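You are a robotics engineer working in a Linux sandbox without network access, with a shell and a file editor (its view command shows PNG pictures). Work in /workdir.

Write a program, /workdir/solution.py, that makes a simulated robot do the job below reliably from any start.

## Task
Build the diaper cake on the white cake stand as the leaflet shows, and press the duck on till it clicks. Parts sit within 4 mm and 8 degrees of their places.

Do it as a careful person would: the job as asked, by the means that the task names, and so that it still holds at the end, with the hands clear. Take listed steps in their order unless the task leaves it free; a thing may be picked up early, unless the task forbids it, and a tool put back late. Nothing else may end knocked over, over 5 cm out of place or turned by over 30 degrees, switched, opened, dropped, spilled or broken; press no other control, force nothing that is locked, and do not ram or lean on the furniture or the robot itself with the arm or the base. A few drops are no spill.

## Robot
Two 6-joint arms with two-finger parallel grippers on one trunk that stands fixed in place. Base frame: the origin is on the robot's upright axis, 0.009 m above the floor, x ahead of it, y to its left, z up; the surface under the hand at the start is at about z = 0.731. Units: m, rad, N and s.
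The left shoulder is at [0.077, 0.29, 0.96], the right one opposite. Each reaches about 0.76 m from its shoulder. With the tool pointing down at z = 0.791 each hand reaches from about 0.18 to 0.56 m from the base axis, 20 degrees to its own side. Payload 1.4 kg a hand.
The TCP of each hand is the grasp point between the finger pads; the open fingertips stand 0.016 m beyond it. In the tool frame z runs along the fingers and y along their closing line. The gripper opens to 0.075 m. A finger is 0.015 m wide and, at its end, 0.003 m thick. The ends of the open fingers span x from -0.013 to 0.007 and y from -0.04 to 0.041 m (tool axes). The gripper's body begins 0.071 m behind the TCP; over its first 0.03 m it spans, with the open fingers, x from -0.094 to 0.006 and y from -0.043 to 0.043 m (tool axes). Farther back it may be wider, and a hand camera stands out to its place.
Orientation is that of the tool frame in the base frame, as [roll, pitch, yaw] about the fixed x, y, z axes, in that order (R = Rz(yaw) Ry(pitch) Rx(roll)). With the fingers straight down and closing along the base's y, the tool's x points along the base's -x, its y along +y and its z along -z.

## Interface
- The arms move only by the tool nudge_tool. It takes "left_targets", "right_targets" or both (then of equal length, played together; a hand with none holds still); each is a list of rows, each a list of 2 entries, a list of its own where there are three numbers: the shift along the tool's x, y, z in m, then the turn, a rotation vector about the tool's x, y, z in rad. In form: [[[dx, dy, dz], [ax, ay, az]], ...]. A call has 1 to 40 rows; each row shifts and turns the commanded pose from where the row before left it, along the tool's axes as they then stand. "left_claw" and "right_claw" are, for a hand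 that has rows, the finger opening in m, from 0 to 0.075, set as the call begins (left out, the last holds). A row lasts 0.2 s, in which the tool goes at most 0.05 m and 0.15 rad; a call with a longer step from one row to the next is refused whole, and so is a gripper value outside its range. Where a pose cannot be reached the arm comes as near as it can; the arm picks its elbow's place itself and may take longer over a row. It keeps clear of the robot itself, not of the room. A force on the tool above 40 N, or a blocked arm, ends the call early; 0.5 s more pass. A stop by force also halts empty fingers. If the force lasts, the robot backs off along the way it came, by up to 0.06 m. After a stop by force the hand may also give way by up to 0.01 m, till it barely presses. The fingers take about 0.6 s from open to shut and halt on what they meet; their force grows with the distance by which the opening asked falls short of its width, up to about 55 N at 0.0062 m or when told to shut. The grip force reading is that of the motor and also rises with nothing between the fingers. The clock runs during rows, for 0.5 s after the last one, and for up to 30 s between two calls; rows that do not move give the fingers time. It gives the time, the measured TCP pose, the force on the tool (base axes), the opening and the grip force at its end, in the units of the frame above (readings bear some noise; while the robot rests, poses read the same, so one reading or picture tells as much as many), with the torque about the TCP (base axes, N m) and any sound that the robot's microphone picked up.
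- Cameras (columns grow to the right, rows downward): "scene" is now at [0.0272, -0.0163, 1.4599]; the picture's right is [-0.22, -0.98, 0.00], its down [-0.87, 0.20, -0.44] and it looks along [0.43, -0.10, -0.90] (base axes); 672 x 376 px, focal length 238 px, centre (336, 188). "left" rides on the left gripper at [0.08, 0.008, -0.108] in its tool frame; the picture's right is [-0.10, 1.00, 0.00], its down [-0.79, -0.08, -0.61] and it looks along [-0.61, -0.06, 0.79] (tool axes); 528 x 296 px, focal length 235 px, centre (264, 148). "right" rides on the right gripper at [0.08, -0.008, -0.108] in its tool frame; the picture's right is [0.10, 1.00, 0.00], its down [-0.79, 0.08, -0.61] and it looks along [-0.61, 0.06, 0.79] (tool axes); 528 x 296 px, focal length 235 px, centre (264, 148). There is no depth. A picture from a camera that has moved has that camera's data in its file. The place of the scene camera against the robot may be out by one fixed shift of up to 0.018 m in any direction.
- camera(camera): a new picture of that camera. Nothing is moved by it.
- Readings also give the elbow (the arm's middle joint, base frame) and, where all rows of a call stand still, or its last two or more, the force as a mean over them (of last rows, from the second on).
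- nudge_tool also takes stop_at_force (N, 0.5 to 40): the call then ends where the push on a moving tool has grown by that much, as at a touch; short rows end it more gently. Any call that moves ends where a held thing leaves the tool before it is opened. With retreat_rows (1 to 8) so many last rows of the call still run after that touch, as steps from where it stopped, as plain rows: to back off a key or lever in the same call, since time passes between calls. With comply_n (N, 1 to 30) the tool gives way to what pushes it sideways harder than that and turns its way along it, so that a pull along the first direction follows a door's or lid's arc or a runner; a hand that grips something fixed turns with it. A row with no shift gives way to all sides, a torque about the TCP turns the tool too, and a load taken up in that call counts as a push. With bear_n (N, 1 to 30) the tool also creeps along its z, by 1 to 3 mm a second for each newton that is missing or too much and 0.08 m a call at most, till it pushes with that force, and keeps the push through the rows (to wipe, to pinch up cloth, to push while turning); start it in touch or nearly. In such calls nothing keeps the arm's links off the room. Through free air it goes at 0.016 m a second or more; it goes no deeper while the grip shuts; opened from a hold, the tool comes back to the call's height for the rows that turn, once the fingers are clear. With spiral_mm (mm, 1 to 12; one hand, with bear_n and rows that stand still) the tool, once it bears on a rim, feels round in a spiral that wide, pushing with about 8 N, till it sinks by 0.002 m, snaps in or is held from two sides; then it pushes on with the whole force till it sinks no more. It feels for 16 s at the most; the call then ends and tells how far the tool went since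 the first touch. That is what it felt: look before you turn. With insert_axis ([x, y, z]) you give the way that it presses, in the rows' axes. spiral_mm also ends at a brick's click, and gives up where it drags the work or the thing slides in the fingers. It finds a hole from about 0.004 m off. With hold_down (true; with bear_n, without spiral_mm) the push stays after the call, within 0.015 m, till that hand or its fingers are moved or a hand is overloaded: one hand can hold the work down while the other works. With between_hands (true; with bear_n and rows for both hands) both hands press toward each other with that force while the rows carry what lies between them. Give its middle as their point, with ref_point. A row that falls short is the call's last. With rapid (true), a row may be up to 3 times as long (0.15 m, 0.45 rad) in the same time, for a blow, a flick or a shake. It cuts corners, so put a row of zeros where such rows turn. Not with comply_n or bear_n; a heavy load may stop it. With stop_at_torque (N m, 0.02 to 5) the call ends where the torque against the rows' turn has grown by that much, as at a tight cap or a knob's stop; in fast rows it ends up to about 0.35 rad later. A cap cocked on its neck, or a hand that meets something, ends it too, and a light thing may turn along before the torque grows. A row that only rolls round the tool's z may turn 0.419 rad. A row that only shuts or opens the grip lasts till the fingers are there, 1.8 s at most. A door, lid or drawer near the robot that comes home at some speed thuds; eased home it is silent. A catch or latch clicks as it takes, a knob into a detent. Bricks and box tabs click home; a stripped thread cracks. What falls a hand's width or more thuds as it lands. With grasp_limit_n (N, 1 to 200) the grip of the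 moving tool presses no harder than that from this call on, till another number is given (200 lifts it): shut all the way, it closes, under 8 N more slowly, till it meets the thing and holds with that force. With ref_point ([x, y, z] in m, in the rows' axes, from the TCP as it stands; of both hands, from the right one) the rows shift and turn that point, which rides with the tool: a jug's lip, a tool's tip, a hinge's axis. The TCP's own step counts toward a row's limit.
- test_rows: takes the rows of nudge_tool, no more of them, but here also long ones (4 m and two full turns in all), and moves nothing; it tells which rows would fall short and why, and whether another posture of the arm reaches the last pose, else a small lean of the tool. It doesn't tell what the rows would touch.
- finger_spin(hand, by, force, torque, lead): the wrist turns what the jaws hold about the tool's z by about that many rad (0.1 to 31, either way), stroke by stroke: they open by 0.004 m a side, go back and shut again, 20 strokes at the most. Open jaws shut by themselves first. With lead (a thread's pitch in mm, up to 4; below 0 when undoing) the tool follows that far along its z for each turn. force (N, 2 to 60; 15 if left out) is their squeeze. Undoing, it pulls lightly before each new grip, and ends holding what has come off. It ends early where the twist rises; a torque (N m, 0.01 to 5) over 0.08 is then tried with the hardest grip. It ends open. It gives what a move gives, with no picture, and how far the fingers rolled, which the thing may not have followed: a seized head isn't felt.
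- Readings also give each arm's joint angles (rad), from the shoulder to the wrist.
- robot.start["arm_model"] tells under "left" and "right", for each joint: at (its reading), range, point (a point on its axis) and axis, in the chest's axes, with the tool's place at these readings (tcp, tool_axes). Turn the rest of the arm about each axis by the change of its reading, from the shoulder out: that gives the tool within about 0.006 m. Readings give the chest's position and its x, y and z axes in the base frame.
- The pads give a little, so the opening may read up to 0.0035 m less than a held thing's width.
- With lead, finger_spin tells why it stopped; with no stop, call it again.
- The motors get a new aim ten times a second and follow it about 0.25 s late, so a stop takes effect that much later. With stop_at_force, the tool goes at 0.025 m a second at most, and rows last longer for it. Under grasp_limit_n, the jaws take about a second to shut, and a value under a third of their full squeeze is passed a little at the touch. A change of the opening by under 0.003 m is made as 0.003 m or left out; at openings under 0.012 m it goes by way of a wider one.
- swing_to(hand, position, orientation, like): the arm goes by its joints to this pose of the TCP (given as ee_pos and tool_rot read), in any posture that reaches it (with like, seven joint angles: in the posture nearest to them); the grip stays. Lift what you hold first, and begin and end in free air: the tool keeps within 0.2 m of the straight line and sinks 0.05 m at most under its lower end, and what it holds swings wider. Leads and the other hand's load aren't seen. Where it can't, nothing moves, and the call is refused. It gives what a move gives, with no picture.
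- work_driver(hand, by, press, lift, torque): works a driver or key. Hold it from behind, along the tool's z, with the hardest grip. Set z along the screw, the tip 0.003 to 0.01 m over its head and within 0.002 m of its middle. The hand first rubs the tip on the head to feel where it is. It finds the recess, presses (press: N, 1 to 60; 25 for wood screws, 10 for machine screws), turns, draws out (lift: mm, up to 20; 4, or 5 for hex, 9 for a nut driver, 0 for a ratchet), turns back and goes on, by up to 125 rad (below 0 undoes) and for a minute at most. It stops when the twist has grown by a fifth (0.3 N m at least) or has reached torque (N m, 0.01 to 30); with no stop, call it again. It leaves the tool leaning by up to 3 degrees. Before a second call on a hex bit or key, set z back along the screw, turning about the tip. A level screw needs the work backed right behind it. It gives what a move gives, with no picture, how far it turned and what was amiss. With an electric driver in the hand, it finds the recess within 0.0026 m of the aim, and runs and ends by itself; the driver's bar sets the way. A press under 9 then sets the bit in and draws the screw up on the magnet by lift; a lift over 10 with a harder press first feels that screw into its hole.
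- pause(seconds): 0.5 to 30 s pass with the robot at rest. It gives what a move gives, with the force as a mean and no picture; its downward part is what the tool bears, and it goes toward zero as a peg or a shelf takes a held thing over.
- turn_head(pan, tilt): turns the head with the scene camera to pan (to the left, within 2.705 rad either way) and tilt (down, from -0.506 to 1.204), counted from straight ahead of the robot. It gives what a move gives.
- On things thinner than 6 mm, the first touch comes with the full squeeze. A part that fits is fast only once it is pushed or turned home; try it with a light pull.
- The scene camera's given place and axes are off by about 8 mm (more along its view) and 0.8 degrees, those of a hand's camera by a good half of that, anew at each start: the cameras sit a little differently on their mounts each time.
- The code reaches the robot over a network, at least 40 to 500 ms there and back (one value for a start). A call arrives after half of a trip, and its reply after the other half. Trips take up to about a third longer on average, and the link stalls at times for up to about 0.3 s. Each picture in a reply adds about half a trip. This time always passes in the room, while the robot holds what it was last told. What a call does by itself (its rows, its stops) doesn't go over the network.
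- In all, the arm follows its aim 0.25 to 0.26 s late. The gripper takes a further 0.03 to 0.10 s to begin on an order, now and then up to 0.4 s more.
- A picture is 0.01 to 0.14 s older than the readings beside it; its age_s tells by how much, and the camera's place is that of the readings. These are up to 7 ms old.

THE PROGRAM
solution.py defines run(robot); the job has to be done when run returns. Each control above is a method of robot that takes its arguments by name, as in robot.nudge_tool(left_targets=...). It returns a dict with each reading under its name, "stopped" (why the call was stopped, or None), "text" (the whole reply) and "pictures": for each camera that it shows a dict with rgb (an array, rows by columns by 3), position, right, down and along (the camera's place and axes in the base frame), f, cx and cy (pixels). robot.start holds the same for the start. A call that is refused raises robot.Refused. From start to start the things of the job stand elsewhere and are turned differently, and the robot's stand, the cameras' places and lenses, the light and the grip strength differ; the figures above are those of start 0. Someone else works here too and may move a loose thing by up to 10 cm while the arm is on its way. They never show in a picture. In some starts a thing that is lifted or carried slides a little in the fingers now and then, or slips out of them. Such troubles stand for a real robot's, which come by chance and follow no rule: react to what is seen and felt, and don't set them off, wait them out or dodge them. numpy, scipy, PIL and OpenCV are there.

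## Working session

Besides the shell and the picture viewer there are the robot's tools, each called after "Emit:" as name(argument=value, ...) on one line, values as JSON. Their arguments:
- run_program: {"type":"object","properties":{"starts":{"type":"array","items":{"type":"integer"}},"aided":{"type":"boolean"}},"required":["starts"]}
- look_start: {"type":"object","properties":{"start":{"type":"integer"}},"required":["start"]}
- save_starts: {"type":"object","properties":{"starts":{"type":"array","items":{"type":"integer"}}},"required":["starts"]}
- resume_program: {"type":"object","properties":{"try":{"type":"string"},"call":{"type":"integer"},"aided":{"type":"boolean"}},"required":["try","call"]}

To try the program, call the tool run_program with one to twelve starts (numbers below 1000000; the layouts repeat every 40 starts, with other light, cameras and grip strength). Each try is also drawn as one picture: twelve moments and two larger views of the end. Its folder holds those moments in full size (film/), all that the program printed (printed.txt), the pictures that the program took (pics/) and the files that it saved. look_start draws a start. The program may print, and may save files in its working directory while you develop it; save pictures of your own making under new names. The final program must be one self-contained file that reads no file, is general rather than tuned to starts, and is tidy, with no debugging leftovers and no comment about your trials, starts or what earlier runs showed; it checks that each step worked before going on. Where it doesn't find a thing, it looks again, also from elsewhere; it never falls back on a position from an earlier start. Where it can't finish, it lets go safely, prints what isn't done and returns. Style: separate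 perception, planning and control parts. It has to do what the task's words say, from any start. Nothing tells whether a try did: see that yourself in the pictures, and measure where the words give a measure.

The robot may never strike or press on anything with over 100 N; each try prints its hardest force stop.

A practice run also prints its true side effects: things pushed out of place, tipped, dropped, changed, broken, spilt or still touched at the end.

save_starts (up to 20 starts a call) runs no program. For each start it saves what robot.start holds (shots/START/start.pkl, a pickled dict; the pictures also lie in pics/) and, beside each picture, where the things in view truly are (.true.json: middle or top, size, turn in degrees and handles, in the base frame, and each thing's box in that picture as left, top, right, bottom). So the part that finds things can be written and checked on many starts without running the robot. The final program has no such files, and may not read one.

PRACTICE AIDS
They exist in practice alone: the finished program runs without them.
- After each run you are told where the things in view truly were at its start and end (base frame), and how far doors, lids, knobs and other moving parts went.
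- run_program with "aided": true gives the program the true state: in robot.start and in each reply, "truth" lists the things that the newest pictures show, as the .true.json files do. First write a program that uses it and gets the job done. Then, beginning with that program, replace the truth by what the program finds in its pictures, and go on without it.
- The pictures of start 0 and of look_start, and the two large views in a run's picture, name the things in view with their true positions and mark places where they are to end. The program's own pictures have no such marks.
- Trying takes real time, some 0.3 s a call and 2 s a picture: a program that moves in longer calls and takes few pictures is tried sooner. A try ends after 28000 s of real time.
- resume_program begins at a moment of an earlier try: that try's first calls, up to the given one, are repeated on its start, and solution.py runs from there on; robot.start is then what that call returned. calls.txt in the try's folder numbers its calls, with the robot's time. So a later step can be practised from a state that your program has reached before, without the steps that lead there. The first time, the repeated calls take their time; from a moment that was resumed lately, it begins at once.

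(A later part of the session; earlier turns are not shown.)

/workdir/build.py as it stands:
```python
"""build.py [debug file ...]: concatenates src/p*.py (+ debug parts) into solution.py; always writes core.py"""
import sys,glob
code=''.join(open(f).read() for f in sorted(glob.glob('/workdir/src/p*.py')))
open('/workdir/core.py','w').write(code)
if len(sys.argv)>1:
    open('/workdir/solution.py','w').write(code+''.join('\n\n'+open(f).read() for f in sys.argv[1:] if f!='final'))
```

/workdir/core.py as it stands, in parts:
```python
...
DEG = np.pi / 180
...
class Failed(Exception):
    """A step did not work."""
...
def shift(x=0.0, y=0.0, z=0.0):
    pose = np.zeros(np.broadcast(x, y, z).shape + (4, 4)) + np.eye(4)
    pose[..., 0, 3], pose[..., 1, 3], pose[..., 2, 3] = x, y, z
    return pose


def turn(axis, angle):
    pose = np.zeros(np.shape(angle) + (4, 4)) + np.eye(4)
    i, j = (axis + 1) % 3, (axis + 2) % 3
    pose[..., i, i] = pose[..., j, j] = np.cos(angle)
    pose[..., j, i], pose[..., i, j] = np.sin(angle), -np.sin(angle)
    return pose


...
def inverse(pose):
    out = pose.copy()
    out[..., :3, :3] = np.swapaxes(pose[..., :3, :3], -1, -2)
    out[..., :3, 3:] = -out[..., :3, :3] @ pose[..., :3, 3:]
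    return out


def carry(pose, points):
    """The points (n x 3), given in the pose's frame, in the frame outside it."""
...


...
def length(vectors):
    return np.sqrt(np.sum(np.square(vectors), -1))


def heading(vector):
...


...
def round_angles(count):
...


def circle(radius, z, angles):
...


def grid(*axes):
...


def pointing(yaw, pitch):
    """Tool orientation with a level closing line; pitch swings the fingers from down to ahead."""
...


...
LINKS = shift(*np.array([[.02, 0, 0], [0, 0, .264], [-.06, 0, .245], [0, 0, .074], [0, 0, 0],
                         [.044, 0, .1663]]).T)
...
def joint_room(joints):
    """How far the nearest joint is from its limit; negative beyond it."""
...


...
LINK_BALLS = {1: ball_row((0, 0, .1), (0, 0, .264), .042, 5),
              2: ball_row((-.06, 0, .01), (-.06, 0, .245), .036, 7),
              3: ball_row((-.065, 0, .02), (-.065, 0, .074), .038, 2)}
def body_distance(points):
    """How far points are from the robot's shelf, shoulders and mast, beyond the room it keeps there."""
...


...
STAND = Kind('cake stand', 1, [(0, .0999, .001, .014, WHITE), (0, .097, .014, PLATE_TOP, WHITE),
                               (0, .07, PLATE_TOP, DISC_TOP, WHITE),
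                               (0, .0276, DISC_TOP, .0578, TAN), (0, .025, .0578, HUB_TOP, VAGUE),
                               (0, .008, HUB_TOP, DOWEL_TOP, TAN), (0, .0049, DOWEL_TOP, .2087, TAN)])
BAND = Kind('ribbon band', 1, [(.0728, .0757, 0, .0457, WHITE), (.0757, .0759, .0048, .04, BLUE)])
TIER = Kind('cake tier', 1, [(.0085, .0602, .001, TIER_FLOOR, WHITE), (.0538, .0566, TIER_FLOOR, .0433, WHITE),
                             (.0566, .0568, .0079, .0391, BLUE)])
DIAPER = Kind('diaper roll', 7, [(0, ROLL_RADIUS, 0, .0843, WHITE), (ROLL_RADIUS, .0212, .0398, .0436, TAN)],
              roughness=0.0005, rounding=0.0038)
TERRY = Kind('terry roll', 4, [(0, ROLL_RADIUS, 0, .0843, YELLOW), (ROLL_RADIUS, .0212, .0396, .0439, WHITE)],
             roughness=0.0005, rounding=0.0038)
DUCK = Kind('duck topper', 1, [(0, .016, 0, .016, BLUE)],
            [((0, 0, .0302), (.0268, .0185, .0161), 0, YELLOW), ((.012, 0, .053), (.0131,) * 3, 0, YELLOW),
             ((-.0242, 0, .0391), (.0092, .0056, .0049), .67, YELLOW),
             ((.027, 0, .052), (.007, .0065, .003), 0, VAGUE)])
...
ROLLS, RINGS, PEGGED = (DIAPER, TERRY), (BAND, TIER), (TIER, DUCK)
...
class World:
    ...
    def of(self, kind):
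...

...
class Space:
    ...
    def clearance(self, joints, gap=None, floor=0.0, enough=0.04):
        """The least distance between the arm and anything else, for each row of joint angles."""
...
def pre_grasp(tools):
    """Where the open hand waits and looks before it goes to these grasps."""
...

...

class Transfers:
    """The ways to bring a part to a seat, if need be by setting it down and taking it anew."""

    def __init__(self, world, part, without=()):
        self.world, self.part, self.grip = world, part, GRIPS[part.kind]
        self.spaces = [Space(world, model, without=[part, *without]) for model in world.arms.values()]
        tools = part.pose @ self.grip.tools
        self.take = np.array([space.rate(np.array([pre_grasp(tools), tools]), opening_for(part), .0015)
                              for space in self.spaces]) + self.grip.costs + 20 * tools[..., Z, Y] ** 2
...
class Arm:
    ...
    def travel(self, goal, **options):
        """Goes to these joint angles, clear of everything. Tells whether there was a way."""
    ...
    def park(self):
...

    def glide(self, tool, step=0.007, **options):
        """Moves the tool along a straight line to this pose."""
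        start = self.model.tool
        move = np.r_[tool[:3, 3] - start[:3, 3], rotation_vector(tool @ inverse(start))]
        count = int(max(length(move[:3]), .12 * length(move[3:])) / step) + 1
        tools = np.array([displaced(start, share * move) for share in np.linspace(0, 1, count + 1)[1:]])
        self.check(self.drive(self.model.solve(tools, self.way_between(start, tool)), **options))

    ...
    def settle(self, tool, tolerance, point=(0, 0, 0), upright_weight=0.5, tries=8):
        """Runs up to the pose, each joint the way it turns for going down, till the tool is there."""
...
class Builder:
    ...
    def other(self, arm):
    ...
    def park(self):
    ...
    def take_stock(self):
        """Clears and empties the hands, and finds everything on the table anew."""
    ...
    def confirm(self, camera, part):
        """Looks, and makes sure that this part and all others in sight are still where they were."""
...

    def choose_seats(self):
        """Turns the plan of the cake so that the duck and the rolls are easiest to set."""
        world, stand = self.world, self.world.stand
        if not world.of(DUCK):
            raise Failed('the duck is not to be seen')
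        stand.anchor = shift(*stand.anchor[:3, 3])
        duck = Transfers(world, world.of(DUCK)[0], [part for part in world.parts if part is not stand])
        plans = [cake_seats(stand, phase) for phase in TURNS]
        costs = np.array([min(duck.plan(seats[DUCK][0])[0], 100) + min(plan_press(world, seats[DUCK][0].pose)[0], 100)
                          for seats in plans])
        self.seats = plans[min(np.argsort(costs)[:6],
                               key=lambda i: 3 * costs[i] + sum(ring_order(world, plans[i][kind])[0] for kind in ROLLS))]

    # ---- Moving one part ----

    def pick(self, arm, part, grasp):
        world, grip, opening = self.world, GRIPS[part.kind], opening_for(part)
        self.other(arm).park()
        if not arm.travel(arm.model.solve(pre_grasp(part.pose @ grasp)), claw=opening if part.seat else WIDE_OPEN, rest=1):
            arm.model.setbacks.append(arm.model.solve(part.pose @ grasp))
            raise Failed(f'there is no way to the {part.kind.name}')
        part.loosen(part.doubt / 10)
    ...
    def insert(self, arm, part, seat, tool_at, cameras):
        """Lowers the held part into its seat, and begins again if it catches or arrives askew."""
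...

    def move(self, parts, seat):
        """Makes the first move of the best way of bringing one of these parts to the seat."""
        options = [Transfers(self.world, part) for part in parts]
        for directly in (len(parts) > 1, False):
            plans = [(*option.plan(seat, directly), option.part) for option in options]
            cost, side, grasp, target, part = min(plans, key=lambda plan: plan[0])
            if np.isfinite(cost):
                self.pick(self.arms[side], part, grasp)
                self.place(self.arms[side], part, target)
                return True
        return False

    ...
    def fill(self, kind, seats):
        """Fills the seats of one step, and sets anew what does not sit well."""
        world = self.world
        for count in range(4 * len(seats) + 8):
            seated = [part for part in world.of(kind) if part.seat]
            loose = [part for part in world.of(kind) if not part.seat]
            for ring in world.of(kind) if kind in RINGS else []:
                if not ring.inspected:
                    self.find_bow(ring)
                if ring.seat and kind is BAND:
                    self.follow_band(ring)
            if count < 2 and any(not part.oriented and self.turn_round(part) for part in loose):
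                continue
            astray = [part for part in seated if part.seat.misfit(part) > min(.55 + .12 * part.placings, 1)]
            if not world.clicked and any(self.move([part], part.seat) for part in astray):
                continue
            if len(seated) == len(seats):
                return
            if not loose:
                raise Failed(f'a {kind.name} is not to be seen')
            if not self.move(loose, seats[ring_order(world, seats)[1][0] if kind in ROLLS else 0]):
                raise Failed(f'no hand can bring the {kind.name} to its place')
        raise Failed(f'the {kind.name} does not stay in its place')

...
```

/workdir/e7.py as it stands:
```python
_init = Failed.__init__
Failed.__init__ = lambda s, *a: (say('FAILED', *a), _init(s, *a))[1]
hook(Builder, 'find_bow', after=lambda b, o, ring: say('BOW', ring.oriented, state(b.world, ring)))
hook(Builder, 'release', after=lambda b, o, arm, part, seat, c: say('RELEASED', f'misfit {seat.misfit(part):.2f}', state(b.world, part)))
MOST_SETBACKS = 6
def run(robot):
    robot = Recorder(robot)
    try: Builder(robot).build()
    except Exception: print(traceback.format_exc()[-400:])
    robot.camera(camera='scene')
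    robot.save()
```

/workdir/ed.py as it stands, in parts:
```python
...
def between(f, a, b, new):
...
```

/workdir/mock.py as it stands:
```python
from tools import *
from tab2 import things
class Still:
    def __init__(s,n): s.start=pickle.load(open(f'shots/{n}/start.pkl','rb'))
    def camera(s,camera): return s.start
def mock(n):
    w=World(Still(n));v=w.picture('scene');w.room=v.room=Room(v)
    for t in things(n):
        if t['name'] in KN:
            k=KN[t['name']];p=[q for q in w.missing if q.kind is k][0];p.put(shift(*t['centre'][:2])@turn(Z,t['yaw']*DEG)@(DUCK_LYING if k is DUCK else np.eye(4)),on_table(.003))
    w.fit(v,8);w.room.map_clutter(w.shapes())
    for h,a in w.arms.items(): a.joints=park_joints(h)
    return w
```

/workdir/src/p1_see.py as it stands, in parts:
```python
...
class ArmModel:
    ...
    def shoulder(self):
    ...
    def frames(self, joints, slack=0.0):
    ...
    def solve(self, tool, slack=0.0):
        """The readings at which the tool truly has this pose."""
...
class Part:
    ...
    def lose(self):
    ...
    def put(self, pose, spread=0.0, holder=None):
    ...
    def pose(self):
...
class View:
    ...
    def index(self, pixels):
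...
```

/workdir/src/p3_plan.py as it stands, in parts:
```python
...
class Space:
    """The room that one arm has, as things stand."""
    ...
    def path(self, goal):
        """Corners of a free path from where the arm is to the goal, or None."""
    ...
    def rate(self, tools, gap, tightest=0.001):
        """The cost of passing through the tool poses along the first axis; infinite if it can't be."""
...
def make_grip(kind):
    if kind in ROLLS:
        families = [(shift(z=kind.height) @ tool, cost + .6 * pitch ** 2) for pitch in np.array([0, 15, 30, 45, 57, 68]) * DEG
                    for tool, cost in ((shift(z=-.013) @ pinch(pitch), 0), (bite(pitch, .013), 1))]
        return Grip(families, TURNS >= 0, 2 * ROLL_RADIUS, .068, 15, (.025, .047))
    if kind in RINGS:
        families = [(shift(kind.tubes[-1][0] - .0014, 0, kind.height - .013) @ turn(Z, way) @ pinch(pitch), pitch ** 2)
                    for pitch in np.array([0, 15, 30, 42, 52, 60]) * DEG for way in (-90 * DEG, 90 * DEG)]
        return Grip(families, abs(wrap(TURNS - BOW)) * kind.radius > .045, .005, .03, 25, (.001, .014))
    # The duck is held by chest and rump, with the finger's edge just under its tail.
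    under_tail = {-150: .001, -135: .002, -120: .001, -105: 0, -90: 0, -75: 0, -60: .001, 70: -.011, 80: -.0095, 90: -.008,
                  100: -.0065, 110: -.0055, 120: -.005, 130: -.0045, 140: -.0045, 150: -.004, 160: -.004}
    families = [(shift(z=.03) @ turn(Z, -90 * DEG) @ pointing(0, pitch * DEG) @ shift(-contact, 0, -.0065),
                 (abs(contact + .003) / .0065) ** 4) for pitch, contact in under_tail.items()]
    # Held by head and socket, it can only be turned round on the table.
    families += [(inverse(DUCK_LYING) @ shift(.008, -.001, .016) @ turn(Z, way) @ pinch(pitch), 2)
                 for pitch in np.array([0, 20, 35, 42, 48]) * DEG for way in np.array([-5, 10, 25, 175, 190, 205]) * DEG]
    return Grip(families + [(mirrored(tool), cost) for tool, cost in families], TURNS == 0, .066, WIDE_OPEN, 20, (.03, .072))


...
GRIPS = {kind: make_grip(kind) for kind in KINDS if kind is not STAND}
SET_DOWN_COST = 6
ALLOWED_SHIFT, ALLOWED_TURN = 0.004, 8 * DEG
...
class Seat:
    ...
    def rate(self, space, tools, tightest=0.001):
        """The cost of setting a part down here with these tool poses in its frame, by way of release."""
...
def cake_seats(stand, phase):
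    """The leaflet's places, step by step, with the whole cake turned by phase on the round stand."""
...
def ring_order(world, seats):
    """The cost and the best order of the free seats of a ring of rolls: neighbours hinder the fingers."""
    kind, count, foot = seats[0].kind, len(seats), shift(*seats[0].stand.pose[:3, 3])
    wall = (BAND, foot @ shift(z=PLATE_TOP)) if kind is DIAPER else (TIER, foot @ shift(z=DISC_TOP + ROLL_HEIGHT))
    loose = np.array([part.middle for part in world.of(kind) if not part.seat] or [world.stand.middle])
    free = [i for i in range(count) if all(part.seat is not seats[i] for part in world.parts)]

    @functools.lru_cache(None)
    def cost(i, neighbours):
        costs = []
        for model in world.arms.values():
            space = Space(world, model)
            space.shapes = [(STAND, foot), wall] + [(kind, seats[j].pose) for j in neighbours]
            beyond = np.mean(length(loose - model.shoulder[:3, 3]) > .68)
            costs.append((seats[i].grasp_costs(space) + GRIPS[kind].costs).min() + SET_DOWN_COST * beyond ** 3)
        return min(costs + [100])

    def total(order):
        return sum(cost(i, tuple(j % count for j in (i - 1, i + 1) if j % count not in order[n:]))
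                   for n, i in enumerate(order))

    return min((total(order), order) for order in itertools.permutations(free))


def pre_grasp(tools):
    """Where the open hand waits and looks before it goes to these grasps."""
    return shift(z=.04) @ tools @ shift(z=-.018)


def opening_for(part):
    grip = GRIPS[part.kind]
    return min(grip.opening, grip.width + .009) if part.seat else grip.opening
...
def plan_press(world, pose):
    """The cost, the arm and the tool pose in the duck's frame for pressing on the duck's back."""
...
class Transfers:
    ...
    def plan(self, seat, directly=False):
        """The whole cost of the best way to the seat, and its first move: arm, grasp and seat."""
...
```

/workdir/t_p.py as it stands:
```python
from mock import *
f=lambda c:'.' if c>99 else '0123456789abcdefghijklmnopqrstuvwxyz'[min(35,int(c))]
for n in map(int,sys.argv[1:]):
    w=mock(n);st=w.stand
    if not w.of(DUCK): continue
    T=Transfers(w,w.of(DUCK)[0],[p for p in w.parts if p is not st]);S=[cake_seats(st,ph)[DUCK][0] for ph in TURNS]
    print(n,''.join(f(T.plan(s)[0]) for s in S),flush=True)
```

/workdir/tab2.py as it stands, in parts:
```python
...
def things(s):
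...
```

```bash
cd /workdir && python build.py dbg.py e7.py && (timeout 570 python t_p.py 1 4 10 11 21 22 24 25 27 28 30 37 > /tmp/a.txt 2>&1 &  timeout 570 python t_p.py 20 23 26 29 31 32 33 34 35 36 38 39 >/tmp/b.txt 2>&1; wait); cat /tmp/a.txt; echo; cat /tmp/b.txt
```

```text
1 .......cbbbbb21111111111124.........
4 ffffgggg...................gggggggff
10 ..cccccccccccccccccd................
11 ccccccccdd................edddddddcc
21 ....................................
22 ggh................hgggggggggggggggg
24 .........edddddddddddccddddde.......
25 22222222222..................ccccccc
27 ........ccbbbbbbbbbccccccccd........
28 ccccccde................dccccccccccc
30 ........dcccc2cccccddddddd2.........
37 eddccc43333333333333................

20 .........ccbbbbbbbb3333333bbcc......
23 22...............cbbbbbb221111111111
26 3...............ccbbbbb3222222222222
29 ........ddddddd53223344332234d......
31 1111111122................bbbbbb2211
32 ........cbbbbbb532111111111123e.....
33 .......dcbbbbbbb2211111111123c......
35 ........hggggggggggfffffggggh.......
36 ........cbbbbb321111111111235.......
38 .......22bbbbbb32111111111122d......
39 ..........uttttt322111111111223.....
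```

```bash
cd /workdir && cat > t_last.py <<'E'
from mock import *
for n in (21,24,3,34):
    w=mock(n);print(n,[(t['name'],np.round(t['centre'][:2],2).tolist(),t['yaw']) for t in things(n) if 'duck' in t['name']])
    for p in w.parts:
        if p is not w.stand:
            c=Transfers(w,p).take.min()
            if c>3: print('  ',p.kind.name,p.middle,c,Transfers(w,p,[q for q in w.parts if q is not w.stand]).take.min())
E
python t_last.py
```

```text
21 [('duck topper', [0.78, -0.42], 155.0)]
   duck topper [ 0.79 -0.42  0.02] inf inf
24 [('duck topper', [0.54, -0.04], 52.0)]
   cake tier [ 0.75 -0.06  0.02] inf inf
   duck topper [ 0.54 -0.05  0.02] 3.003225735039416 2.5704431970653556
3 [('duck topper', [0.56, -0.43], 60.0)]
   duck topper [ 0.56 -0.43  0.02] 6.542877311770196 2.7366983447168822
34 []
```

```bash
cd /workdir && ls shots/21/pics && cp shots/21/pics/*scene.png v/a.png
```

```text
000_left.json
000_left.png
000_left.true.json
000_right.json
000_right.png
000_right.true.json
000_scene.json
000_scene.png
000_scene.true.json
```

View /workdir/v/a.png

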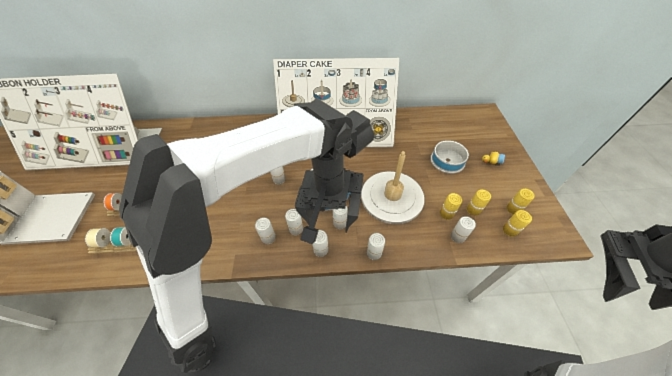

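```bash
cd /workdir && cat > /tmp/ed3.py <<'E'
import sys; sys.path.insert(0,'/workdir'); from ed import *
between('p3',"    @functools.lru_cache(None)\n    def cost(i, neighbours):","def pre_grasp",'''    @functools.lru_cache(None)
    def grasp_costs(i, *taken):
        costs = []
        for model in world.arms.values():
            space = Space(world, model)
            space.shapes = [(STAND, foot), wall] + [(kind, seats[j].pose) for j in taken]
            beyond = np.mean(length(loose - model.shoulder[:3, 3]) > .68)
            costs.append(seats[i].rate(space, GRIPS[kind].tools).min(0) + GRIPS[kind].costs + SET_DOWN_COST * beyond ** 3)
        return np.array(costs)

    @functools.lru_cache(None)
    def best(left):
        """The cost and the order of filling these seats when all others are taken."""
        options = []
        for i in left:
            here = np.max([grasp_costs(i, j) for j in range(count) if j not in left] or [grasp_costs(i)], 0).min()
            cost, order = best(left - {i})
            options.append((min(here, HOPELESS) + cost, (i,) + order))
        return min(options, default=(0, ()))

    return best(free)


''')
sub('p3',"free = [i for i in range(count) if all(part.seat is not seats[i] for part in world.parts)]","free = frozenset(i for i in range(count) if all(part.seat is not seats[i] for part in world.parts))")
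sub('p3',"of a ring of rolls: neighbours hinder the fingers.","of a ring of rolls: those set first hinder the hand.")
sub('p3',"SET_DOWN_COST = 6","SET_DOWN_COST, HOPELESS = 6, 100")
open('/workdir/src/p3_plan.py','a').write('''

def choose_phase(world):
    """The turn of the whole cake at and near which the duck and the rolls are easiest to set."""
    duck = Transfers(world, world.of(DUCK)[0], [part for part in world.parts if part is not world.stand])

    def cost(kind, phase):
        seats = cake_seats(world.stand, phase)[kind]
        if kind in ROLLS:
            return ring_order(world, seats)[0]
        setting = min(seats[0].grasp_costs(space).min() for space in duck.spaces)
        return 3 * min(min(duck.plan(seats[0])[0], 40 + setting) + plan_press(world, seats[0].pose)[0], HOPELESS)

    phases, costs = round_angles(360), 0
    for kind, count in ((DUCK, 36), (DIAPER, 10), (TERRY, 5)):
        samples = round_angles(count) / kind.count
        costs += np.interp(phases, samples, [cost(kind, each) for each in samples], period=2 * np.pi / kind.count)
    return phases[ndimage.gaussian_filter1d(costs, 3, mode='wrap').argmin()]
''')
between('p5',"    def choose_seats(self):","    # ---- Moving one part",'''    def choose_seats(self):
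        world, stand = self.world, self.world.stand
        if not world.of(DUCK):
            raise Failed('the duck is not to be seen')
        stand.anchor = shift(*stand.anchor[:3, 3])
        self.seats = cake_seats(stand, choose_phase(world))

''')
sub('p3',"np.array([0, 15, 30, 45, 57, 68]) * DEG","np.array([0, 15, 30, 45, 57, 68, 78]) * DEG")
E
python /tmp/ed3.py && python build.py && cat > t_ring.py <<'E'
from mock import *
for n in map(int,sys.argv[1:]):
    w=mock(n);st=w.stand;st.anchor=shift(*st.anchor[:3,3]);t=time.time()
    o=[round(ring_order(w,cake_seats(st,ph)[DIAPER])[0]) for ph in round_angles(10)/7]
    print(n,o,[round(ring_order(w,cake_seats(st,ph)[TERRY])[0]) for ph in round_angles(3)/4],f'{time.time()-t:.0f}s',flush=True)
E
(python t_ring.py 0 4 10 11 27 > /tmp/a.txt 2>&1 &  python t_ring.py 21 22 25 28 30 >/tmp/b.txt 2>&1; wait); cat /tmp/a.txt /tmp/b.txt
```

```text
0 [9, 8, 8, 8, 9, 9, 9, 9, 9, 9] [4, 5, 5] 38s
4 [12, 12, 12, 13, 14, 110, 13, 12, 12, 12] [6, 6, 5] 21s
10 [13, 13, 13, 14, 14, 13, 13, 12, 12, 12] [7, 6, 5] 20s
11 [10, 10, 10, 10, 10, 10, 10, 9, 10, 10] [7, 5, 5] 22s
27 [11, 11, 10, 10, 10, 10, 10, 10, 10, 11] [7, 6, 5] 21s
21 [9, 10, 10, 10, 10, 10, 9, 9, 9, 9] [7, 6, 6] 23s
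22 [11, 12, 12, 11, 11, 11, 11, 11, 11, 11] [8, 9, 8] 22s
25 [11, 11, 11, 10, 11, 10, 11, 11, 11, 11] [6, 5, 5] 22s
28 [10, 10, 10, 10, 10, 10, 9, 9, 9, 10] [7, 6, 5] 22s
30 [11, 11, 11, 11, 10, 10, 11, 11, 11, 10] [6, 6, 5] 21s
```

```bash
cd /workdir && cat > /tmp/ed4.py <<'E'
import sys; sys.path.insert(0,'/workdir'); from ed import *
sub('p3',"class Transfers:",'''def plan_rake(world, part):
    """The cost, the arm, the first tool pose and the stroke for drawing a far part nearer with the
    shut fingertips, which reach into a ring and over anything else."""
    model = min(world.arms.values(), key=lambda model: length(part.middle - model.shoulder[:3, 3]))
    away = part.middle - model.shoulder[:3, 3]
    first = .02 - part.kind.radius if part.kind in RINGS else .004
    out, z, pitch, roll = grid(first + np.arange(0, .041, .005), np.arange(.02, .051, .002),
                               np.arange(40, 86, 4) * DEG, np.array([0, -50, 50, -90, 90]) * DEG).T
    tools = (shift(*part.middle[:2]) @ turn(Z, heading(away)) @ shift(out, 0, z) @ pointing(0, pitch)
             @ turn(Z, roll) @ shift(z=-.016))
    stroke = circle(-.08, 0, heading(away))
    costs = (Space(world, model).rate(np.array([shift(z=.04) @ tools, tools]), 0) + 400 * z + 2 * pitch
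             + Space(world, model, without=[part]).rate(np.array([shift(*stroke / 2) @ tools, shift(*stroke) @ tools]), 0))
    costs += np.inf if length(away[:2]) < .55 else -100 * out * (part.kind not in RINGS)
    return costs.min(), model.side, tools[costs.argmin()], stroke


class Transfers:''')
sub('p4','''    def glide(self, tool, step=0.007, **options):
        """Moves the tool along a straight line to this pose."""
        start = self.model.tool
''','''    def glide(self, tool, step=0.007, start=None, **options):
        """Moves the tool along a straight line to this pose."""
        start = self.model.tool if start is None else start
''')
sub('p5',"    def move(self, parts, seat):",'''    def draw_nearer(self, part):
        """Rakes a part that is too far to grasp toward the robot. Tells whether there was a way."""
        cost, side, tool, stroke = plan_rake(self.world, part)
        arm, middle = self.arms[side], part.middle
        self.other(arm).park()
        if not np.isfinite(cost) or not arm.travel(arm.model.solve(shift(z=.04) @ tool), claw=0, rest=1):
            return False
        self.confirm(side, part)
        tool = shift(*part.middle - middle) @ tool
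        arm.settle(shift(z=.04) @ tool, .002)
        low = shift(z=0 if part.kind in RINGS else -.018) @ tool
        arm.glide(low, .004, free=False)
        arm.glide(shift(*stroke) @ low, .003, start=low, free=False)
        arm.glide(shift(*-stroke / 8 + [0, 0, .05]) @ arm.model.tool, free=False)
        part.put(shift(*stroke / 2) @ part.pose)
        arm.park()
        part.lose()
        self.take_stock()
        return True

    def move(self, parts, seat):''')
sub('p5',"""            if not self.move(loose, seats[ring_order(world, seats)[1][0] if kind in ROLLS else 0]):
""","""            order = ring_order(world, seats)[1] if kind in ROLLS else [0]
            if not (any(self.move(loose, seats[i]) for i in order) or any(map(self.draw_nearer, loose))):
""")
E
python /tmp/ed4.py && python build.py && cat > t_last.py <<'E'
from mock import *
for n,k in ((21,DUCK),(24,TIER)):
    w=mock(n);p=w.of(k)[0]
    for q in w.parts:
        if q.kind in (DIAPER,BAND) or k is DUCK and q.kind in (TIER,TERRY): q.lose()
    c,s,t,st=plan_rake(w,p);print(c,s,(t@[0,0,.016,1])[:3]*1e3,p.middle*1e3,np.arccos(-t[2,2])/DEG,w.arms[s].solve(t))
E
python t_last.py; cat > t_take.py <<'E'
from mock import *
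for n in range(40):
    w=mock(n);o=[]
    for p in w.parts:
        if p is not w.stand and min(length((p.middle-m.shoulder[:3,3])[:2]) for m in w.arms.values())>.55 or p.kind in RINGS or p.middle[0]<.26:
            order=[BAND,DIAPER,TIER,TERRY,DUCK];gone=[q for q in w.parts if q.kind in order[:order.index(p.kind)+1]]
            c=Transfers(w,p,gone).take.min()
            if c>4: o.append((p.kind.name,p.middle[:2].round(2).tolist(),round(c,1)))
    if o: print(n,o)
E
python t_take.py | sed 's/np.float64//g'
```

```text
17.78187369906604 right [ 809.83 -426.64   38.  ] [ 786.16 -422.65   16.92] 68.00000000000001 [-0.09  1.65  0.46 -0.15  0.07 -1.54]
15.88686089757886 right [741.15 -66.11  30.  ] [750.8  -62.8   21.65] 56.000000000000014 [0.33 1.49 0.48 0.2  0.   0.  ]
4 [('duck topper', [0.6, -0.58], (4.2))]
16 [('duck topper', [0.71, -0.31], (4.4)), ('diaper roll', [0.22, 0.34], (inf))]
21 [('duck topper', [0.79, -0.42], (inf))]
22 [('duck topper', [0.72, -0.36], (4.4))]
24 [('cake tier', [0.75, -0.06], (inf))]
35 [('duck topper', [0.66, -0.26], (4.2))]
```

```bash
cd /workdir && cat > t_last.py <<'E'
from mock import *
w=mock(16);p=min(w.of(DIAPER),key=lambda p:length(p.middle[:2]-[.22,.34]));print(p.middle,[(q.kind.name,q.middle[:2].round(2)) for q in w.parts if length(q.middle-p.middle)<.16])
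for m in w.arms.values():
  sp=Space(w,m,[p]);T=p.pose@GRIPS[DIAPER].tools
  for f in (0,2,4,6,8):
    q=m.solve(np.array([T[f],pre_grasp(T[f])]));ok=joint_room(q).min(0)>.015
    if ok.any(): print(m.side,f,np.flatnonzero(ok),[(sp.clearance(x[ok],.068)*1e3).round().astype(int).clip(-99).tolist() for x in q])
E
python t_last.py
```

```text
[0.22 0.34 0.04] [('diaper roll', array([0.23, 0.25])), ('diaper roll', array([0.22, 0.34])), ('diaper roll', array([0.29, 0.36])), ('diaper roll', array([0.31, 0.46]))]
left 0 [ 0 11 12 13 14 15 16 17 18 19 20 21 22 23 24 25 26 27 28 29 30 31 32 33 34 35] [[-22, -22, -22, -20, -10, -14, -5, -4, -5, 5, -4, -16, -25, -28, -28, -28, -28, -18, -8, -3, -8, -14, -10, -12, -15, -18], [-11, -20, -10, -6, 0, 0, 0, 0, 1, 1, 1, -2, -12, -15, -15, -11, -8, -6, -4, 1, 0, 0, -1, -1, 0, 0]]
left 2 [13 14 15 16 17 18 19 20 21 22 23 24 25 26 27 28 29 30 31 32 33 34] [[-10, -10, -10, -14, -14, -8, -5, -13, -33, -47, -47, -47, -47, -32, -28, -28, -18, -14, -14, -10, -10, -8], [0, 0, 0, 0, 0, 0, -10, -13, -33, -41, -53, -53, -41, -32, -28, -28, -8, 0, 0, 0, 0, 0]]
left 4 [15 16 17 18 19 20 21 26 27 28 29 30 31 32] [[-14, -20, -22, -22, -15, -15, -38, -37, -28, -28, -22, -15, -15, -10], [0, -1, 0, -5, -5, -12, -38, -36, -28, -28, -18, -5, -5, 0]]
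left 6 [17 18 19 28 29 30] [[-26, -34, -45, -45, -37, -22], [-1, -3, -13, -28, -28, -15]]
left 8 [19 28] [[-45, -46], [-31, -36]]
right 6 [27 28 29 30 31 32] [[-45, -45, -37, -22, -15, -12], [-28, -28, -28, -15, -5, 5]]
right 8 [25 26 27 28 29 30 31 32 33 34] [[-65, -46, -46, -46, -37, -26, -18, -8, -6, -1], [-49, -46, -46, -36, -31, -15, -5, 0, 9, 18]]
```

```bash
cd /workdir && cat > /tmp/ed5.py <<'E'
import sys; sys.path.insert(0,'/workdir'); from ed import *
between('p3',"        outer = slice(len(LINK_BALLS[1]) + 2","        for kind, pose in self.shapes:\n            corners","""        hand = slice(sum(map(len, LINK_BALLS.values())), None)
        near = np.flatnonzero(centres[:, hand, X].min(1) < .24)
        if len(near):
            upper_arm = carry(inverse(self.model.frames(joints[near])[:, 1]), centres[near, hand])
            upper_arm[..., Z] -= upper_arm[..., Z].clip(0, LINKS[1, Z, 3])
            own = np.minimum(body_distance(centres[near, hand]), length(upper_arm) - .05) - radii[hand]
            least[near] = np.minimum(least[near], own.min(1))
        fore = slice(len(LINK_BALLS[1]), hand.start)
        least = np.minimum(least, (body_distance(centres[:, fore]) - radii[fore] - .005).min(1))
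""")
E
python /tmp/ed5.py && python build.py dbg.py e7.py && python t_last.py | head -2
```

```text
[0.22 0.34 0.04] [('diaper roll', array([0.23, 0.25])), ('diaper roll', array([0.22, 0.34])), ('diaper roll', array([0.29, 0.36])), ('diaper roll', array([0.31, 0.46]))]
left 0 [ 0 11 12 13 14 15 16 17 18 19 20 21 22 23 24 25 26 27 28 29 30 31 32 33 34 35] [[-22, -22, -22, -20, -10, -14, -5, -4, -5, 5, -4, -16, -25, -28, -28, -28, -28, -18, -8, -3, -8, -14, -10, -12, -15, -18], [-11, -20, -10, -6, 0, 0, 0, 0, 1, 1, 1, -2, -12, -15, -15, -11, -8, -6, -4, 1, 0, 0, -1, -1, 0, 0]]
```

Emit:
run_program(starts=[1,2,4,5,16,21,24,25], aided=true)

```text
start 1: the program ran to its end; ended at 904 s after 442 calls; force stops 0; side effects: none; picture: runs/019_start1/film.png
truly, at the start (base frame, m): cake stand middle [0.56, -0.016, 0.842], turned -72.0 degrees; ribbon band middle [0.591, 0.233, 0.759], turned -90.0 degrees; cake tier middle [0.649, -0.324, 0.758], turned -20.0 degrees; diaper roll middle [0.445, 0.155, 0.779], turned -96.0 degrees; diaper roll middle [0.378, 0.317, 0.779], turned 145.0 degrees; diaper roll middle [0.385, -0.158, 0.779], turned 137.0 degrees; diaper roll middle [0.342, 0.113, 0.779], turned -92.0 degrees; diaper roll middle [0.513, 0.386, 0.779], turned -113.0 degrees; diaper roll middle [0.389, 0.049, 0.779], turned -21.0 degrees; diaper roll middle [0.357, 0.199, 0.779], turned -138.0 degrees; terry roll middle [0.434, -0.399, 0.779], turned -80.0 degrees; terry roll middle [0.549, -0.193, 0.779], turned 36.0 degrees; terry roll middle [0.477, -0.228, 0.779], turned 88.0 degrees; terry roll middle [0.46, -0.299, 0.779], turned -87.0 degrees; duck topper middle [0.383, -0.255, 0.753], turned 59.0 degrees
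truly, at the end (base frame, m): cake stand middle [0.56, -0.015, 0.842], turned -72.0 degrees; ribbon band middle [0.562, -0.016, 0.775], turned 75.0 degrees; cake tier middle [0.649, -0.324, 0.758], turned -20.0 degrees; diaper roll middle [0.583, 0.029, 0.8], turned -144.0 degrees; diaper roll middle [0.598, -0.048, 0.8], turned 150.0 degrees; diaper roll middle [0.61, -0.008, 0.8], turned 125.0 degrees; diaper roll middle [0.542, 0.03, 0.8], turned -132.0 degrees; diaper roll middle [0.511, -0.006, 0.8], turned -177.0 degrees; diaper roll middle [0.52, -0.046, 0.8], turned 0.0 degrees; diaper roll middle [0.558, -0.065, 0.8], turned -153.0 degrees; terry roll middle [0.434, -0.399, 0.779], turned -80.0 degrees; terry roll middle [0.549, -0.193, 0.779], turned 36.0 degrees; terry roll middle [0.477, -0.228, 0.779], turned 88.0 degrees; terry roll middle [0.46, -0.299, 0.779], turned -87.0 degrees; duck topper middle [0.383, -0.255, 0.753], turned 59.0 degrees; wide purple spool middle [0.341, 0.615, 0.771], turned 8.0 degrees
Setback: the diaper roll is not where it was let go
Setback: the fingers did not get round the diaper roll
Setback: the fingers did not get round the diaper roll
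Setback: the fingers did not get round the diaper roll
Setback: the fingers did not get round the diaper roll
Setback: the fingers did not get round the diaper roll
Not done: diaper roll: 1 of 7 not in place; cake tier: 1 of 1 not in place; terry roll: 4 of 4 not in place; duck topper: 1 of 1 not in place; the duck has not clicked

start 2: the program ran to its end; ended at 1156 s after 656 calls; force stops 0; side effects: none; picture: runs/019_start2/film.png
truly, at the start (base frame, m): cake stand middle [0.536, -0.124, 0.838], turned -98.0 degrees; ribbon band middle [0.672, 0.167, 0.756], turned -37.0 degrees; cake tier middle [0.5, -0.376, 0.755], turned -120.0 degrees; diaper roll middle [0.519, 0.045, 0.776], turned 26.0 degrees; diaper roll middle [0.397, 0.013, 0.776], turned 48.0 degrees; diaper roll middle [0.314, -0.105, 0.776], turned -141.0 degrees; diaper roll middle [0.41, 0.13, 0.776], turned -107.0 degrees; diaper roll middle [0.535, 0.238, 0.776], turned -149.0 degrees; diaper roll middle [0.706, 0.004, 0.776], turned -58.0 degrees; diaper roll middle [0.478, 0.307, 0.776], turned -95.0 degrees; terry roll middle [0.513, -0.566, 0.776], turned -12.0 degrees; terry roll middle [0.318, -0.285, 0.776], turned 165.0 degrees; terry roll middle [0.375, -0.149, 0.776], turned 176.0 degrees; terry roll middle [0.247, -0.497, 0.776], turned -2.0 degrees; duck topper middle [0.351, -0.395, 0.75], turned 90.0 degrees; wide purple spool middle [0.56, 0.522, 0.768], turned -13.0 degrees
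truly, at the end (base frame, m): cake stand middle [0.536, -0.124, 0.838], turned -98.0 degrees; ribbon band middle [0.539, -0.124, 0.772], turned 69.0 degrees; cake tier middle [0.537, -0.124, 0.861], turned 70.0 degrees; diaper roll middle [0.53, -0.173, 0.797], turned 23.0 degrees; diaper roll middle [0.495, -0.151, 0.797], turned -150.0 degrees; diaper roll middle [0.52, -0.077, 0.797], turned -28.0 degrees; diaper roll middle [0.489, -0.11, 0.797], turned -154.0 degrees; terry roll middle [0.565, -0.112, 0.886], turned 45.0 degrees; terry roll middle [0.522, -0.097, 0.886], turned -173.0 degrees; terry roll middle [0.549, -0.152, 0.886], turned -118.0 degrees; terry roll middle [0.509, -0.138, 0.886], turned 23.0 degrees; duck topper middle [0.537, -0.123, 0.965], turned 71.0 degrees
Setback: the duck has not clicked
The cake is built and the duck has clicked.

start 4: the program ran to its end; ended at 556 s after 305 calls; force stops 0; side effects: none; picture: runs/019_start4/film.png
truly, at the start (base frame, m): cake stand middle [0.59, -0.182, 0.85], turned 97.0 degrees; ribbon band middle [0.599, 0.073, 0.767], turned 134.0 degrees; cake tier middle [0.603, -0.434, 0.766], turned 2.0 degrees; diaper roll middle [0.402, -0.193, 0.787], turned -180.0 degrees; diaper roll middle [0.627, 0.24, 0.787], turned 159.0 degrees; diaper roll middle [0.367, 0.029, 0.787], turned 177.0 degrees; diaper roll middle [0.355, 0.269, 0.787], turned 168.0 degrees; diaper roll middle [0.634, 0.325, 0.787], turned -178.0 degrees; diaper roll middle [0.511, 0.256, 0.787], turned -156.0 degrees; diaper roll middle [0.334, 0.113, 0.787], turned 83.0 degrees; terry roll middle [0.492, -0.484, 0.787], turned 136.0 degrees; terry roll middle [0.358, -0.341, 0.787], turned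 126.0 degrees; terry roll middle [0.44, -0.375, 0.787], turned -156.0 degrees; terry roll middle [0.401, -0.505, 0.787], turned -132.0 degrees; duck topper middle [0.601, -0.586, 0.761], turned -172.0 degrees; wide purple spool middle [0.416, 0.504, 0.779], turned 2.0 degrees
truly, at the end (base frame, m): cake stand middle [0.59, -0.182, 0.85], turned 97.0 degrees; ribbon band middle [0.592, -0.18, 0.783], turned 146.0 degrees; cake tier middle [0.603, -0.434, 0.766], turned 2.0 degrees; diaper roll middle [0.558, -0.145, 0.808], turned -134.0 degrees; diaper roll middle [0.54, -0.185, 0.808], turned 118.0 degrees; diaper roll middle [0.56, -0.222, 0.808], turned 143.0 degrees; diaper roll middle [0.355, 0.269, 0.787], turned 168.0 degrees; diaper roll middle [0.6, -0.132, 0.808], turned 142.0 degrees; diaper roll middle [0.636, -0.201, 0.808], turned -139.0 degrees; diaper roll middle [0.603, -0.23, 0.808], turned 86.0 degrees; terry roll middle [0.492, -0.484, 0.787], turned 136.0 degrees; terry roll middle [0.358, -0.341, 0.787], turned 126.0 degrees; terry roll middle [0.44, -0.375, 0.787], turned -156.0 degrees; terry roll middle [0.401, -0.505, 0.787], turned -132.0 degrees; duck topper middle [0.601, -0.586, 0.761], turned -172.0 degrees; wide purple spool middle [0.416, 0.504, 0.779], turned 2.0 degrees
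Setback: no hand can bring the diaper roll to its place
Setback: no hand can bring the diaper roll to its place
Setback: no hand can bring the diaper roll to its place
Setback: no hand can bring the diaper roll to its place
Setback: no hand can bring the diaper roll to its place
Setback: no hand can bring the diaper roll to its place
Not done: diaper roll: 1 of 7 not in place; cake tier: 1 of 1 not in place; terry roll: 4 of 4 not in place; duck topper: 1 of 1 not in place; the duck has not clicked

start 5: the program ran to its end; ended at 992 s after 601 calls; force stops 0; side effects: none; picture: runs/019_start5/film.png
truly, at the start (base frame, m): cake stand middle [0.507, 0.084, 0.845], turned -84.0 degrees; ribbon band middle [0.577, 0.336, 0.763], turned 5.0 degrees; cake tier middle [0.659, -0.145, 0.762], turned 159.0 degrees; diaper roll middle [0.438, 0.248, 0.782], turned -80.0 degrees; diaper roll middle [0.358, 0.043, 0.782], turned 176.0 degrees; diaper roll middle [0.532, 0.466, 0.782], turned -163.0 degrees; diaper roll middle [0.325, 0.188, 0.782], turned -169.0 degrees; diaper roll middle [0.354, 0.321, 0.782], turned 81.0 degrees; diaper roll middle [0.316, 0.456, 0.782], turned -109.0 degrees; diaper roll middle [0.39, 0.508, 0.782], turned -26.0 degrees; terry roll middle [0.668, 0.046, 0.782], turned 24.0 degrees; terry roll middle [0.389, -0.162, 0.782], turned 39.0 degrees; terry roll middle [0.514, -0.291, 0.782], turned 51.0 degrees; terry roll middle [0.35, 0.118, 0.782], turned -25.0 degrees; duck topper middle [0.5, -0.15, 0.756], turned -62.0 degrees
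truly, at the end (base frame, m): cake stand middle [0.507, 0.084, 0.845], turned -84.0 degrees; ribbon band middle [0.508, 0.083, 0.779], turned 70.0 degrees; cake tier middle [0.507, 0.083, 0.868], turned 72.0 degrees; diaper roll middle [0.465, 0.058, 0.803], turned 165.0 degrees; diaper roll middle [0.501, 0.035, 0.803], turned 144.0 degrees; diaper roll middle [0.489, 0.13, 0.803], turned 16.0 degrees; diaper roll middle [0.459, 0.099, 0.803], turned -121.0 degrees; terry roll middle [0.479, 0.07, 0.892], turned 17.0 degrees; terry roll middle [0.522, 0.056, 0.892], turned 126.0 degrees; terry roll middle [0.493, 0.112, 0.892], turned -27.0 degrees; duck topper middle [0.507, 0.084, 0.972], turned 72.0 degrees; wide purple spool middle [0.338, 0.733, 0.774], turned 6.0 degrees; wide pink spool middle [0.331, 0.8, 0.774], turned 6.0 degrees
Setback: the duck topper cannot be set down as it is held
The cake is built and the duck has clicked.

start 16: the program ran to its end; ended at 647 s after 296 calls; force stops 0; side effects: none; picture: runs/019_start16/film.png
truly, at the start (base frame, m): cake stand middle [0.527, 0.068, 0.847], turned -58.0 degrees; ribbon band middle [0.447, 0.28, 0.765], turned -153.0 degrees; cake tier middle [0.702, -0.064, 0.764], turned 63.0 degrees; diaper roll middle [0.421, -0.136, 0.784], turned 63.0 degrees; diaper roll middle [0.233, 0.251, 0.784], turned -156.0 degrees; diaper roll middle [0.403, -0.05, 0.784], turned 159.0 degrees; diaper roll middle [0.272, 0.086, 0.784], turned -148.0 degrees; diaper roll middle [0.216, 0.336, 0.784], turned 139.0 degrees; diaper roll middle [0.293, 0.356, 0.784], turned -21.0 degrees; diaper roll middle [0.309, 0.456, 0.784], turned 86.0 degrees; terry roll middle [0.354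, 0.132, 0.784], turned 9.0 degrees; terry roll middle [0.535, -0.199, 0.784], turned -61.0 degrees; terry roll middle [0.622, -0.337, 0.784], turned -16.0 degrees; terry roll middle [0.564, -0.274, 0.784], turned -27.0 degrees; duck topper middle [0.706, -0.305, 0.758], turned 0.0 degrees
truly, at the end (base frame, m): cake stand middle [0.527, 0.068, 0.847], turned -58.0 degrees; ribbon band middle [0.529, 0.068, 0.781], turned 89.0 degrees; cake tier middle [0.702, -0.064, 0.764], turned 63.0 degrees; diaper roll middle [0.537, 0.019, 0.805], turned 98.0 degrees; diaper roll middle [0.479, 0.07, 0.805], turned 43.0 degrees; diaper roll middle [0.572, 0.086, 0.805], turned 115.0 degrees; diaper roll middle [0.539, 0.116, 0.805], turned -116.0 degrees; diaper roll middle [0.216, 0.336, 0.784], turned 139.0 degrees; diaper roll middle [0.57, 0.045, 0.805], turned -43.0 degrees; diaper roll middle [0.498, 0.107, 0.805], turned 88.0 degrees; terry roll middle [0.354, 0.132, 0.784], turned 9.0 degrees; terry roll middle [0.535, -0.199, 0.784], turned -61.0 degrees; terry roll middle [0.622, -0.337, 0.784], turned -16.0 degrees; terry roll middle [0.564, -0.274, 0.784], turned -27.0 degrees; duck topper middle [0.706, -0.305, 0.758], turned 0.0 degrees; narrow yellow spool middle [0.142, 0.639, 0.776], turned 34.0 degrees
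Setback: no hand can bring the diaper roll to its place
Setback: no hand can bring the diaper roll to its place
Setback: no hand can bring the diaper roll to its place
Setback: no hand can bring the diaper roll to its place
Setback: no hand can bring the diaper roll to its place
Setback: no hand can bring the diaper roll to its place
Not done: diaper roll: 1 of 7 not in place; cake tier: 1 of 1 not in place; terry roll: 4 of 4 not in place; duck topper: 1 of 1 not in place; the duck has not clicked

start 21: the program ran to its end; ended at 1322 s after 757 calls; force stops 0; side effects: none; picture: runs/019_start21/film.png
truly, at the start (base frame, m): cake stand middle [0.574, -0.078, 0.839], turned -74.0 degrees; ribbon band middle [0.571, 0.134, 0.757], turned 9.0 degrees; cake tier middle [0.767, -0.27, 0.756], turned 59.0 degrees; diaper roll middle [0.459, -0.273, 0.777], turned -146.0 degrees; diaper roll middle [0.372, -0.034, 0.777], turned 87.0 degrees; diaper roll middle [0.415, 0.203, 0.777], turned 122.0 degrees; diaper roll middle [0.375, 0.278, 0.777], turned -10.0 degrees; diaper roll middle [0.454, 0.075, 0.777], turned -28.0 degrees; diaper roll middle [0.595, 0.306, 0.777], turned -87.0 degrees; diaper roll middle [0.359, 0.117, 0.777], turned 119.0 degrees; terry roll middle [0.535, -0.247, 0.777], turned -54.0 degrees; terry roll middle [0.582, -0.454, 0.777], turned -83.0 degrees; terry roll middle [0.561, -0.331, 0.777], turned 56.0 degrees; terry roll middle [0.502, -0.428, 0.777], turned -175.0 degrees; duck topper middle [0.785, -0.423, 0.751], turned 155.0 degrees
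truly, at the end (base frame, m): cake stand middle [0.574, -0.078, 0.839], turned -74.0 degrees; ribbon band middle [0.571, -0.077, 0.773], turned -107.0 degrees; cake tier middle [0.573, -0.078, 0.862], turned -111.0 degrees; diaper roll middle [0.537, -0.042, 0.798], turned 133.0 degrees; diaper roll middle [0.526, -0.083, 0.798], turned -38.0 degrees; diaper roll middle [0.549, -0.12, 0.798], turned -55.0 degrees; diaper roll middle [0.579, -0.029, 0.798], turned -139.0 degrees; diaper roll middle [0.622, -0.093, 0.798], turned 145.0 degrees; terry roll middle [0.559, -0.05, 0.887], turned -68.0 degrees; terry roll middle [0.588, -0.105, 0.887], turned 14.0 degrees; terry roll middle [0.602, -0.064, 0.887], turned 84.0 degrees; terry roll middle [0.548, -0.091, 0.887], turned -137.0 degrees; duck topper middle [0.604, -0.372, 0.751], turned 140.0 degrees; wide purple spool middle [0.332, 0.55, 0.769], turned 12.0 degrees; wide pink spool middle [0.319, 0.617, 0.769], turned 12.0 degrees; wide teal spool middle [0.305, 0.683, 0.769], turned 12.0 degrees
Setback: no hand can bring the duck topper to its place
Setback: no hand can bring the duck topper to its place
Setback: no hand can bring the duck topper to its place
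Setback: no hand can bring the duck topper to its place
Setback: no hand can bring the duck topper to its place
Setback: no hand can bring the duck topper to its place
Not done: duck topper: 1 of 1 not in place; the duck has not clicked

start 24: the program ran to its end; ended at 1599 s after 890 calls; force stops 0; side effects: none; picture: runs/019_start24/film.png
truly, at the start (base frame, m): cake stand middle [0.553, 0.123, 0.839], turned -83.0 degrees; ribbon band middle [0.582, 0.472, 0.757], turned -95.0 degrees; cake tier middle [0.751, -0.062, 0.756], turned 177.0 degrees; diaper roll middle [0.37, 0.071, 0.776], turned -113.0 degrees; diaper roll middle [0.31, 0.42, 0.776], turned 125.0 degrees; diaper roll middle [0.492, 0.312, 0.776], turned 13.0 degrees; diaper roll middle [0.385, 0.345, 0.776], turned -6.0 degrees; diaper roll middle [0.44, 0.43, 0.776], turned 147.0 degrees; diaper roll middle [0.347, 0.158, 0.776], turned -148.0 degrees; diaper roll middle [0.332, 0.559, 0.776], turned -39.0 degrees; terry roll middle [0.437, -0.25, 0.776], turned -65.0 degrees; terry roll middle [0.647, -0.213, 0.776], turned 79.0 degrees; terry roll middle [0.584, -0.265, 0.776], turned 158.0 degrees; terry roll middle [0.415, -0.056, 0.776], turned 63.0 degrees; duck topper middle [0.544, -0.045, 0.75], turned 52.0 degrees; wide purple spool middle [0.327, 0.754, 0.768], turned 9.0 degrees
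truly, at the end (base frame, m): cake stand middle [0.553, 0.123, 0.839], turned -83.0 degrees; ribbon band middle [0.554, 0.122, 0.773], turned 68.0 degrees; cake tier middle [0.554, 0.123, 0.862], turned 69.0 degrees; diaper roll middle [0.509, 0.1, 0.797], turned 105.0 degrees; diaper roll middle [0.506, 0.144, 0.797], turned -27.0 degrees; diaper roll middle [0.545, 0.075, 0.797], turned -164.0 degrees; diaper roll middle [0.537, 0.172, 0.797], turned -116.0 degrees; terry roll middle [0.525, 0.111, 0.886], turned -11.0 degrees; terry roll middle [0.541, 0.15, 0.886], turned 78.0 degrees; terry roll middle [0.562, 0.093, 0.886], turned -140.0 degrees; duck topper middle [0.553, 0.124, 0.966], turned 65.0 degrees; wide purple spool middle [0.327, 0.754, 0.768], turned 9.0 degrees; wide pink spool middle [0.317, 0.821, 0.768], turned 9.0 degrees
Setback: the terry roll does not go down into its place
The cake is built and the duck has clicked.

start 25: the program ran to its end; ended at 1211 s after 710 calls; force stops 0; side effects: none; picture: runs/019_start25/film.png
truly, at the start (base frame, m): cake stand middle [0.577, 0.131, 0.844], turned 80.0 degrees; ribbon band middle [0.521, 0.356, 0.762], turned -79.0 degrees; cake tier middle [0.715, -0.069, 0.761], turned -86.0 degrees; diaper roll middle [0.312, 0.218, 0.781], turned -141.0 degrees; diaper roll middle [0.415, 0.007, 0.781], turned -141.0 degrees; diaper roll middle [0.397, 0.317, 0.781], turned -73.0 degrees; diaper roll middle [0.352, 0.079, 0.781], turned 37.0 degrees; diaper roll middle [0.281, 0.327, 0.781], turned -79.0 degrees; diaper roll middle [0.466, 0.497, 0.781], turned -157.0 degrees; diaper roll middle [0.376, 0.402, 0.781], turned 3.0 degrees; terry roll middle [0.496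, -0.079, 0.781], turned 94.0 degrees; terry roll middle [0.398, -0.096, 0.781], turned -109.0 degrees; terry roll middle [0.579, -0.204, 0.781], turned 120.0 degrees; terry roll middle [0.465, -0.163, 0.781], turned -29.0 degrees; duck topper middle [0.483, -0.299, 0.755], turned 45.0 degrees
truly, at the end (base frame, m): cake stand middle [0.577, 0.131, 0.844], turned 80.0 degrees; ribbon band middle [0.579, 0.133, 0.778], turned 134.0 degrees; cake tier middle [0.579, 0.132, 0.867], turned 131.0 degrees; diaper roll middle [0.552, 0.174, 0.802], turned -111.0 degrees; diaper roll middle [0.582, 0.082, 0.802], turned 40.0 degrees; diaper roll middle [0.528, 0.138, 0.802], turned -117.0 degrees; diaper roll middle [0.542, 0.098, 0.802], turned -91.0 degrees; terry roll middle [0.578, 0.161, 0.891], turned 85.0 degrees; terry roll middle [0.61, 0.132, 0.891], turned -73.0 degrees; terry roll middle [0.576, 0.102, 0.891], turned 170.0 degrees; terry roll middle [0.547, 0.133, 0.891], turned 13.0 degrees; duck topper middle [0.577, 0.132, 0.971], turned 143.0 degrees; wide purple spool middle [0.257, 0.737, 0.773], turned 14.0 degrees; wide pink spool middle [0.24, 0.803, 0.773], turned 14.0 degrees; narrow yellow spool middle [0.38, 0.762, 0.773], turned 14.0 degrees; spool rest middle [0.232, 0.836, 0.746], turned -76.0 degrees
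Setback: the diaper roll does not go down into its place
The cake is built and the duck has clicked.
```

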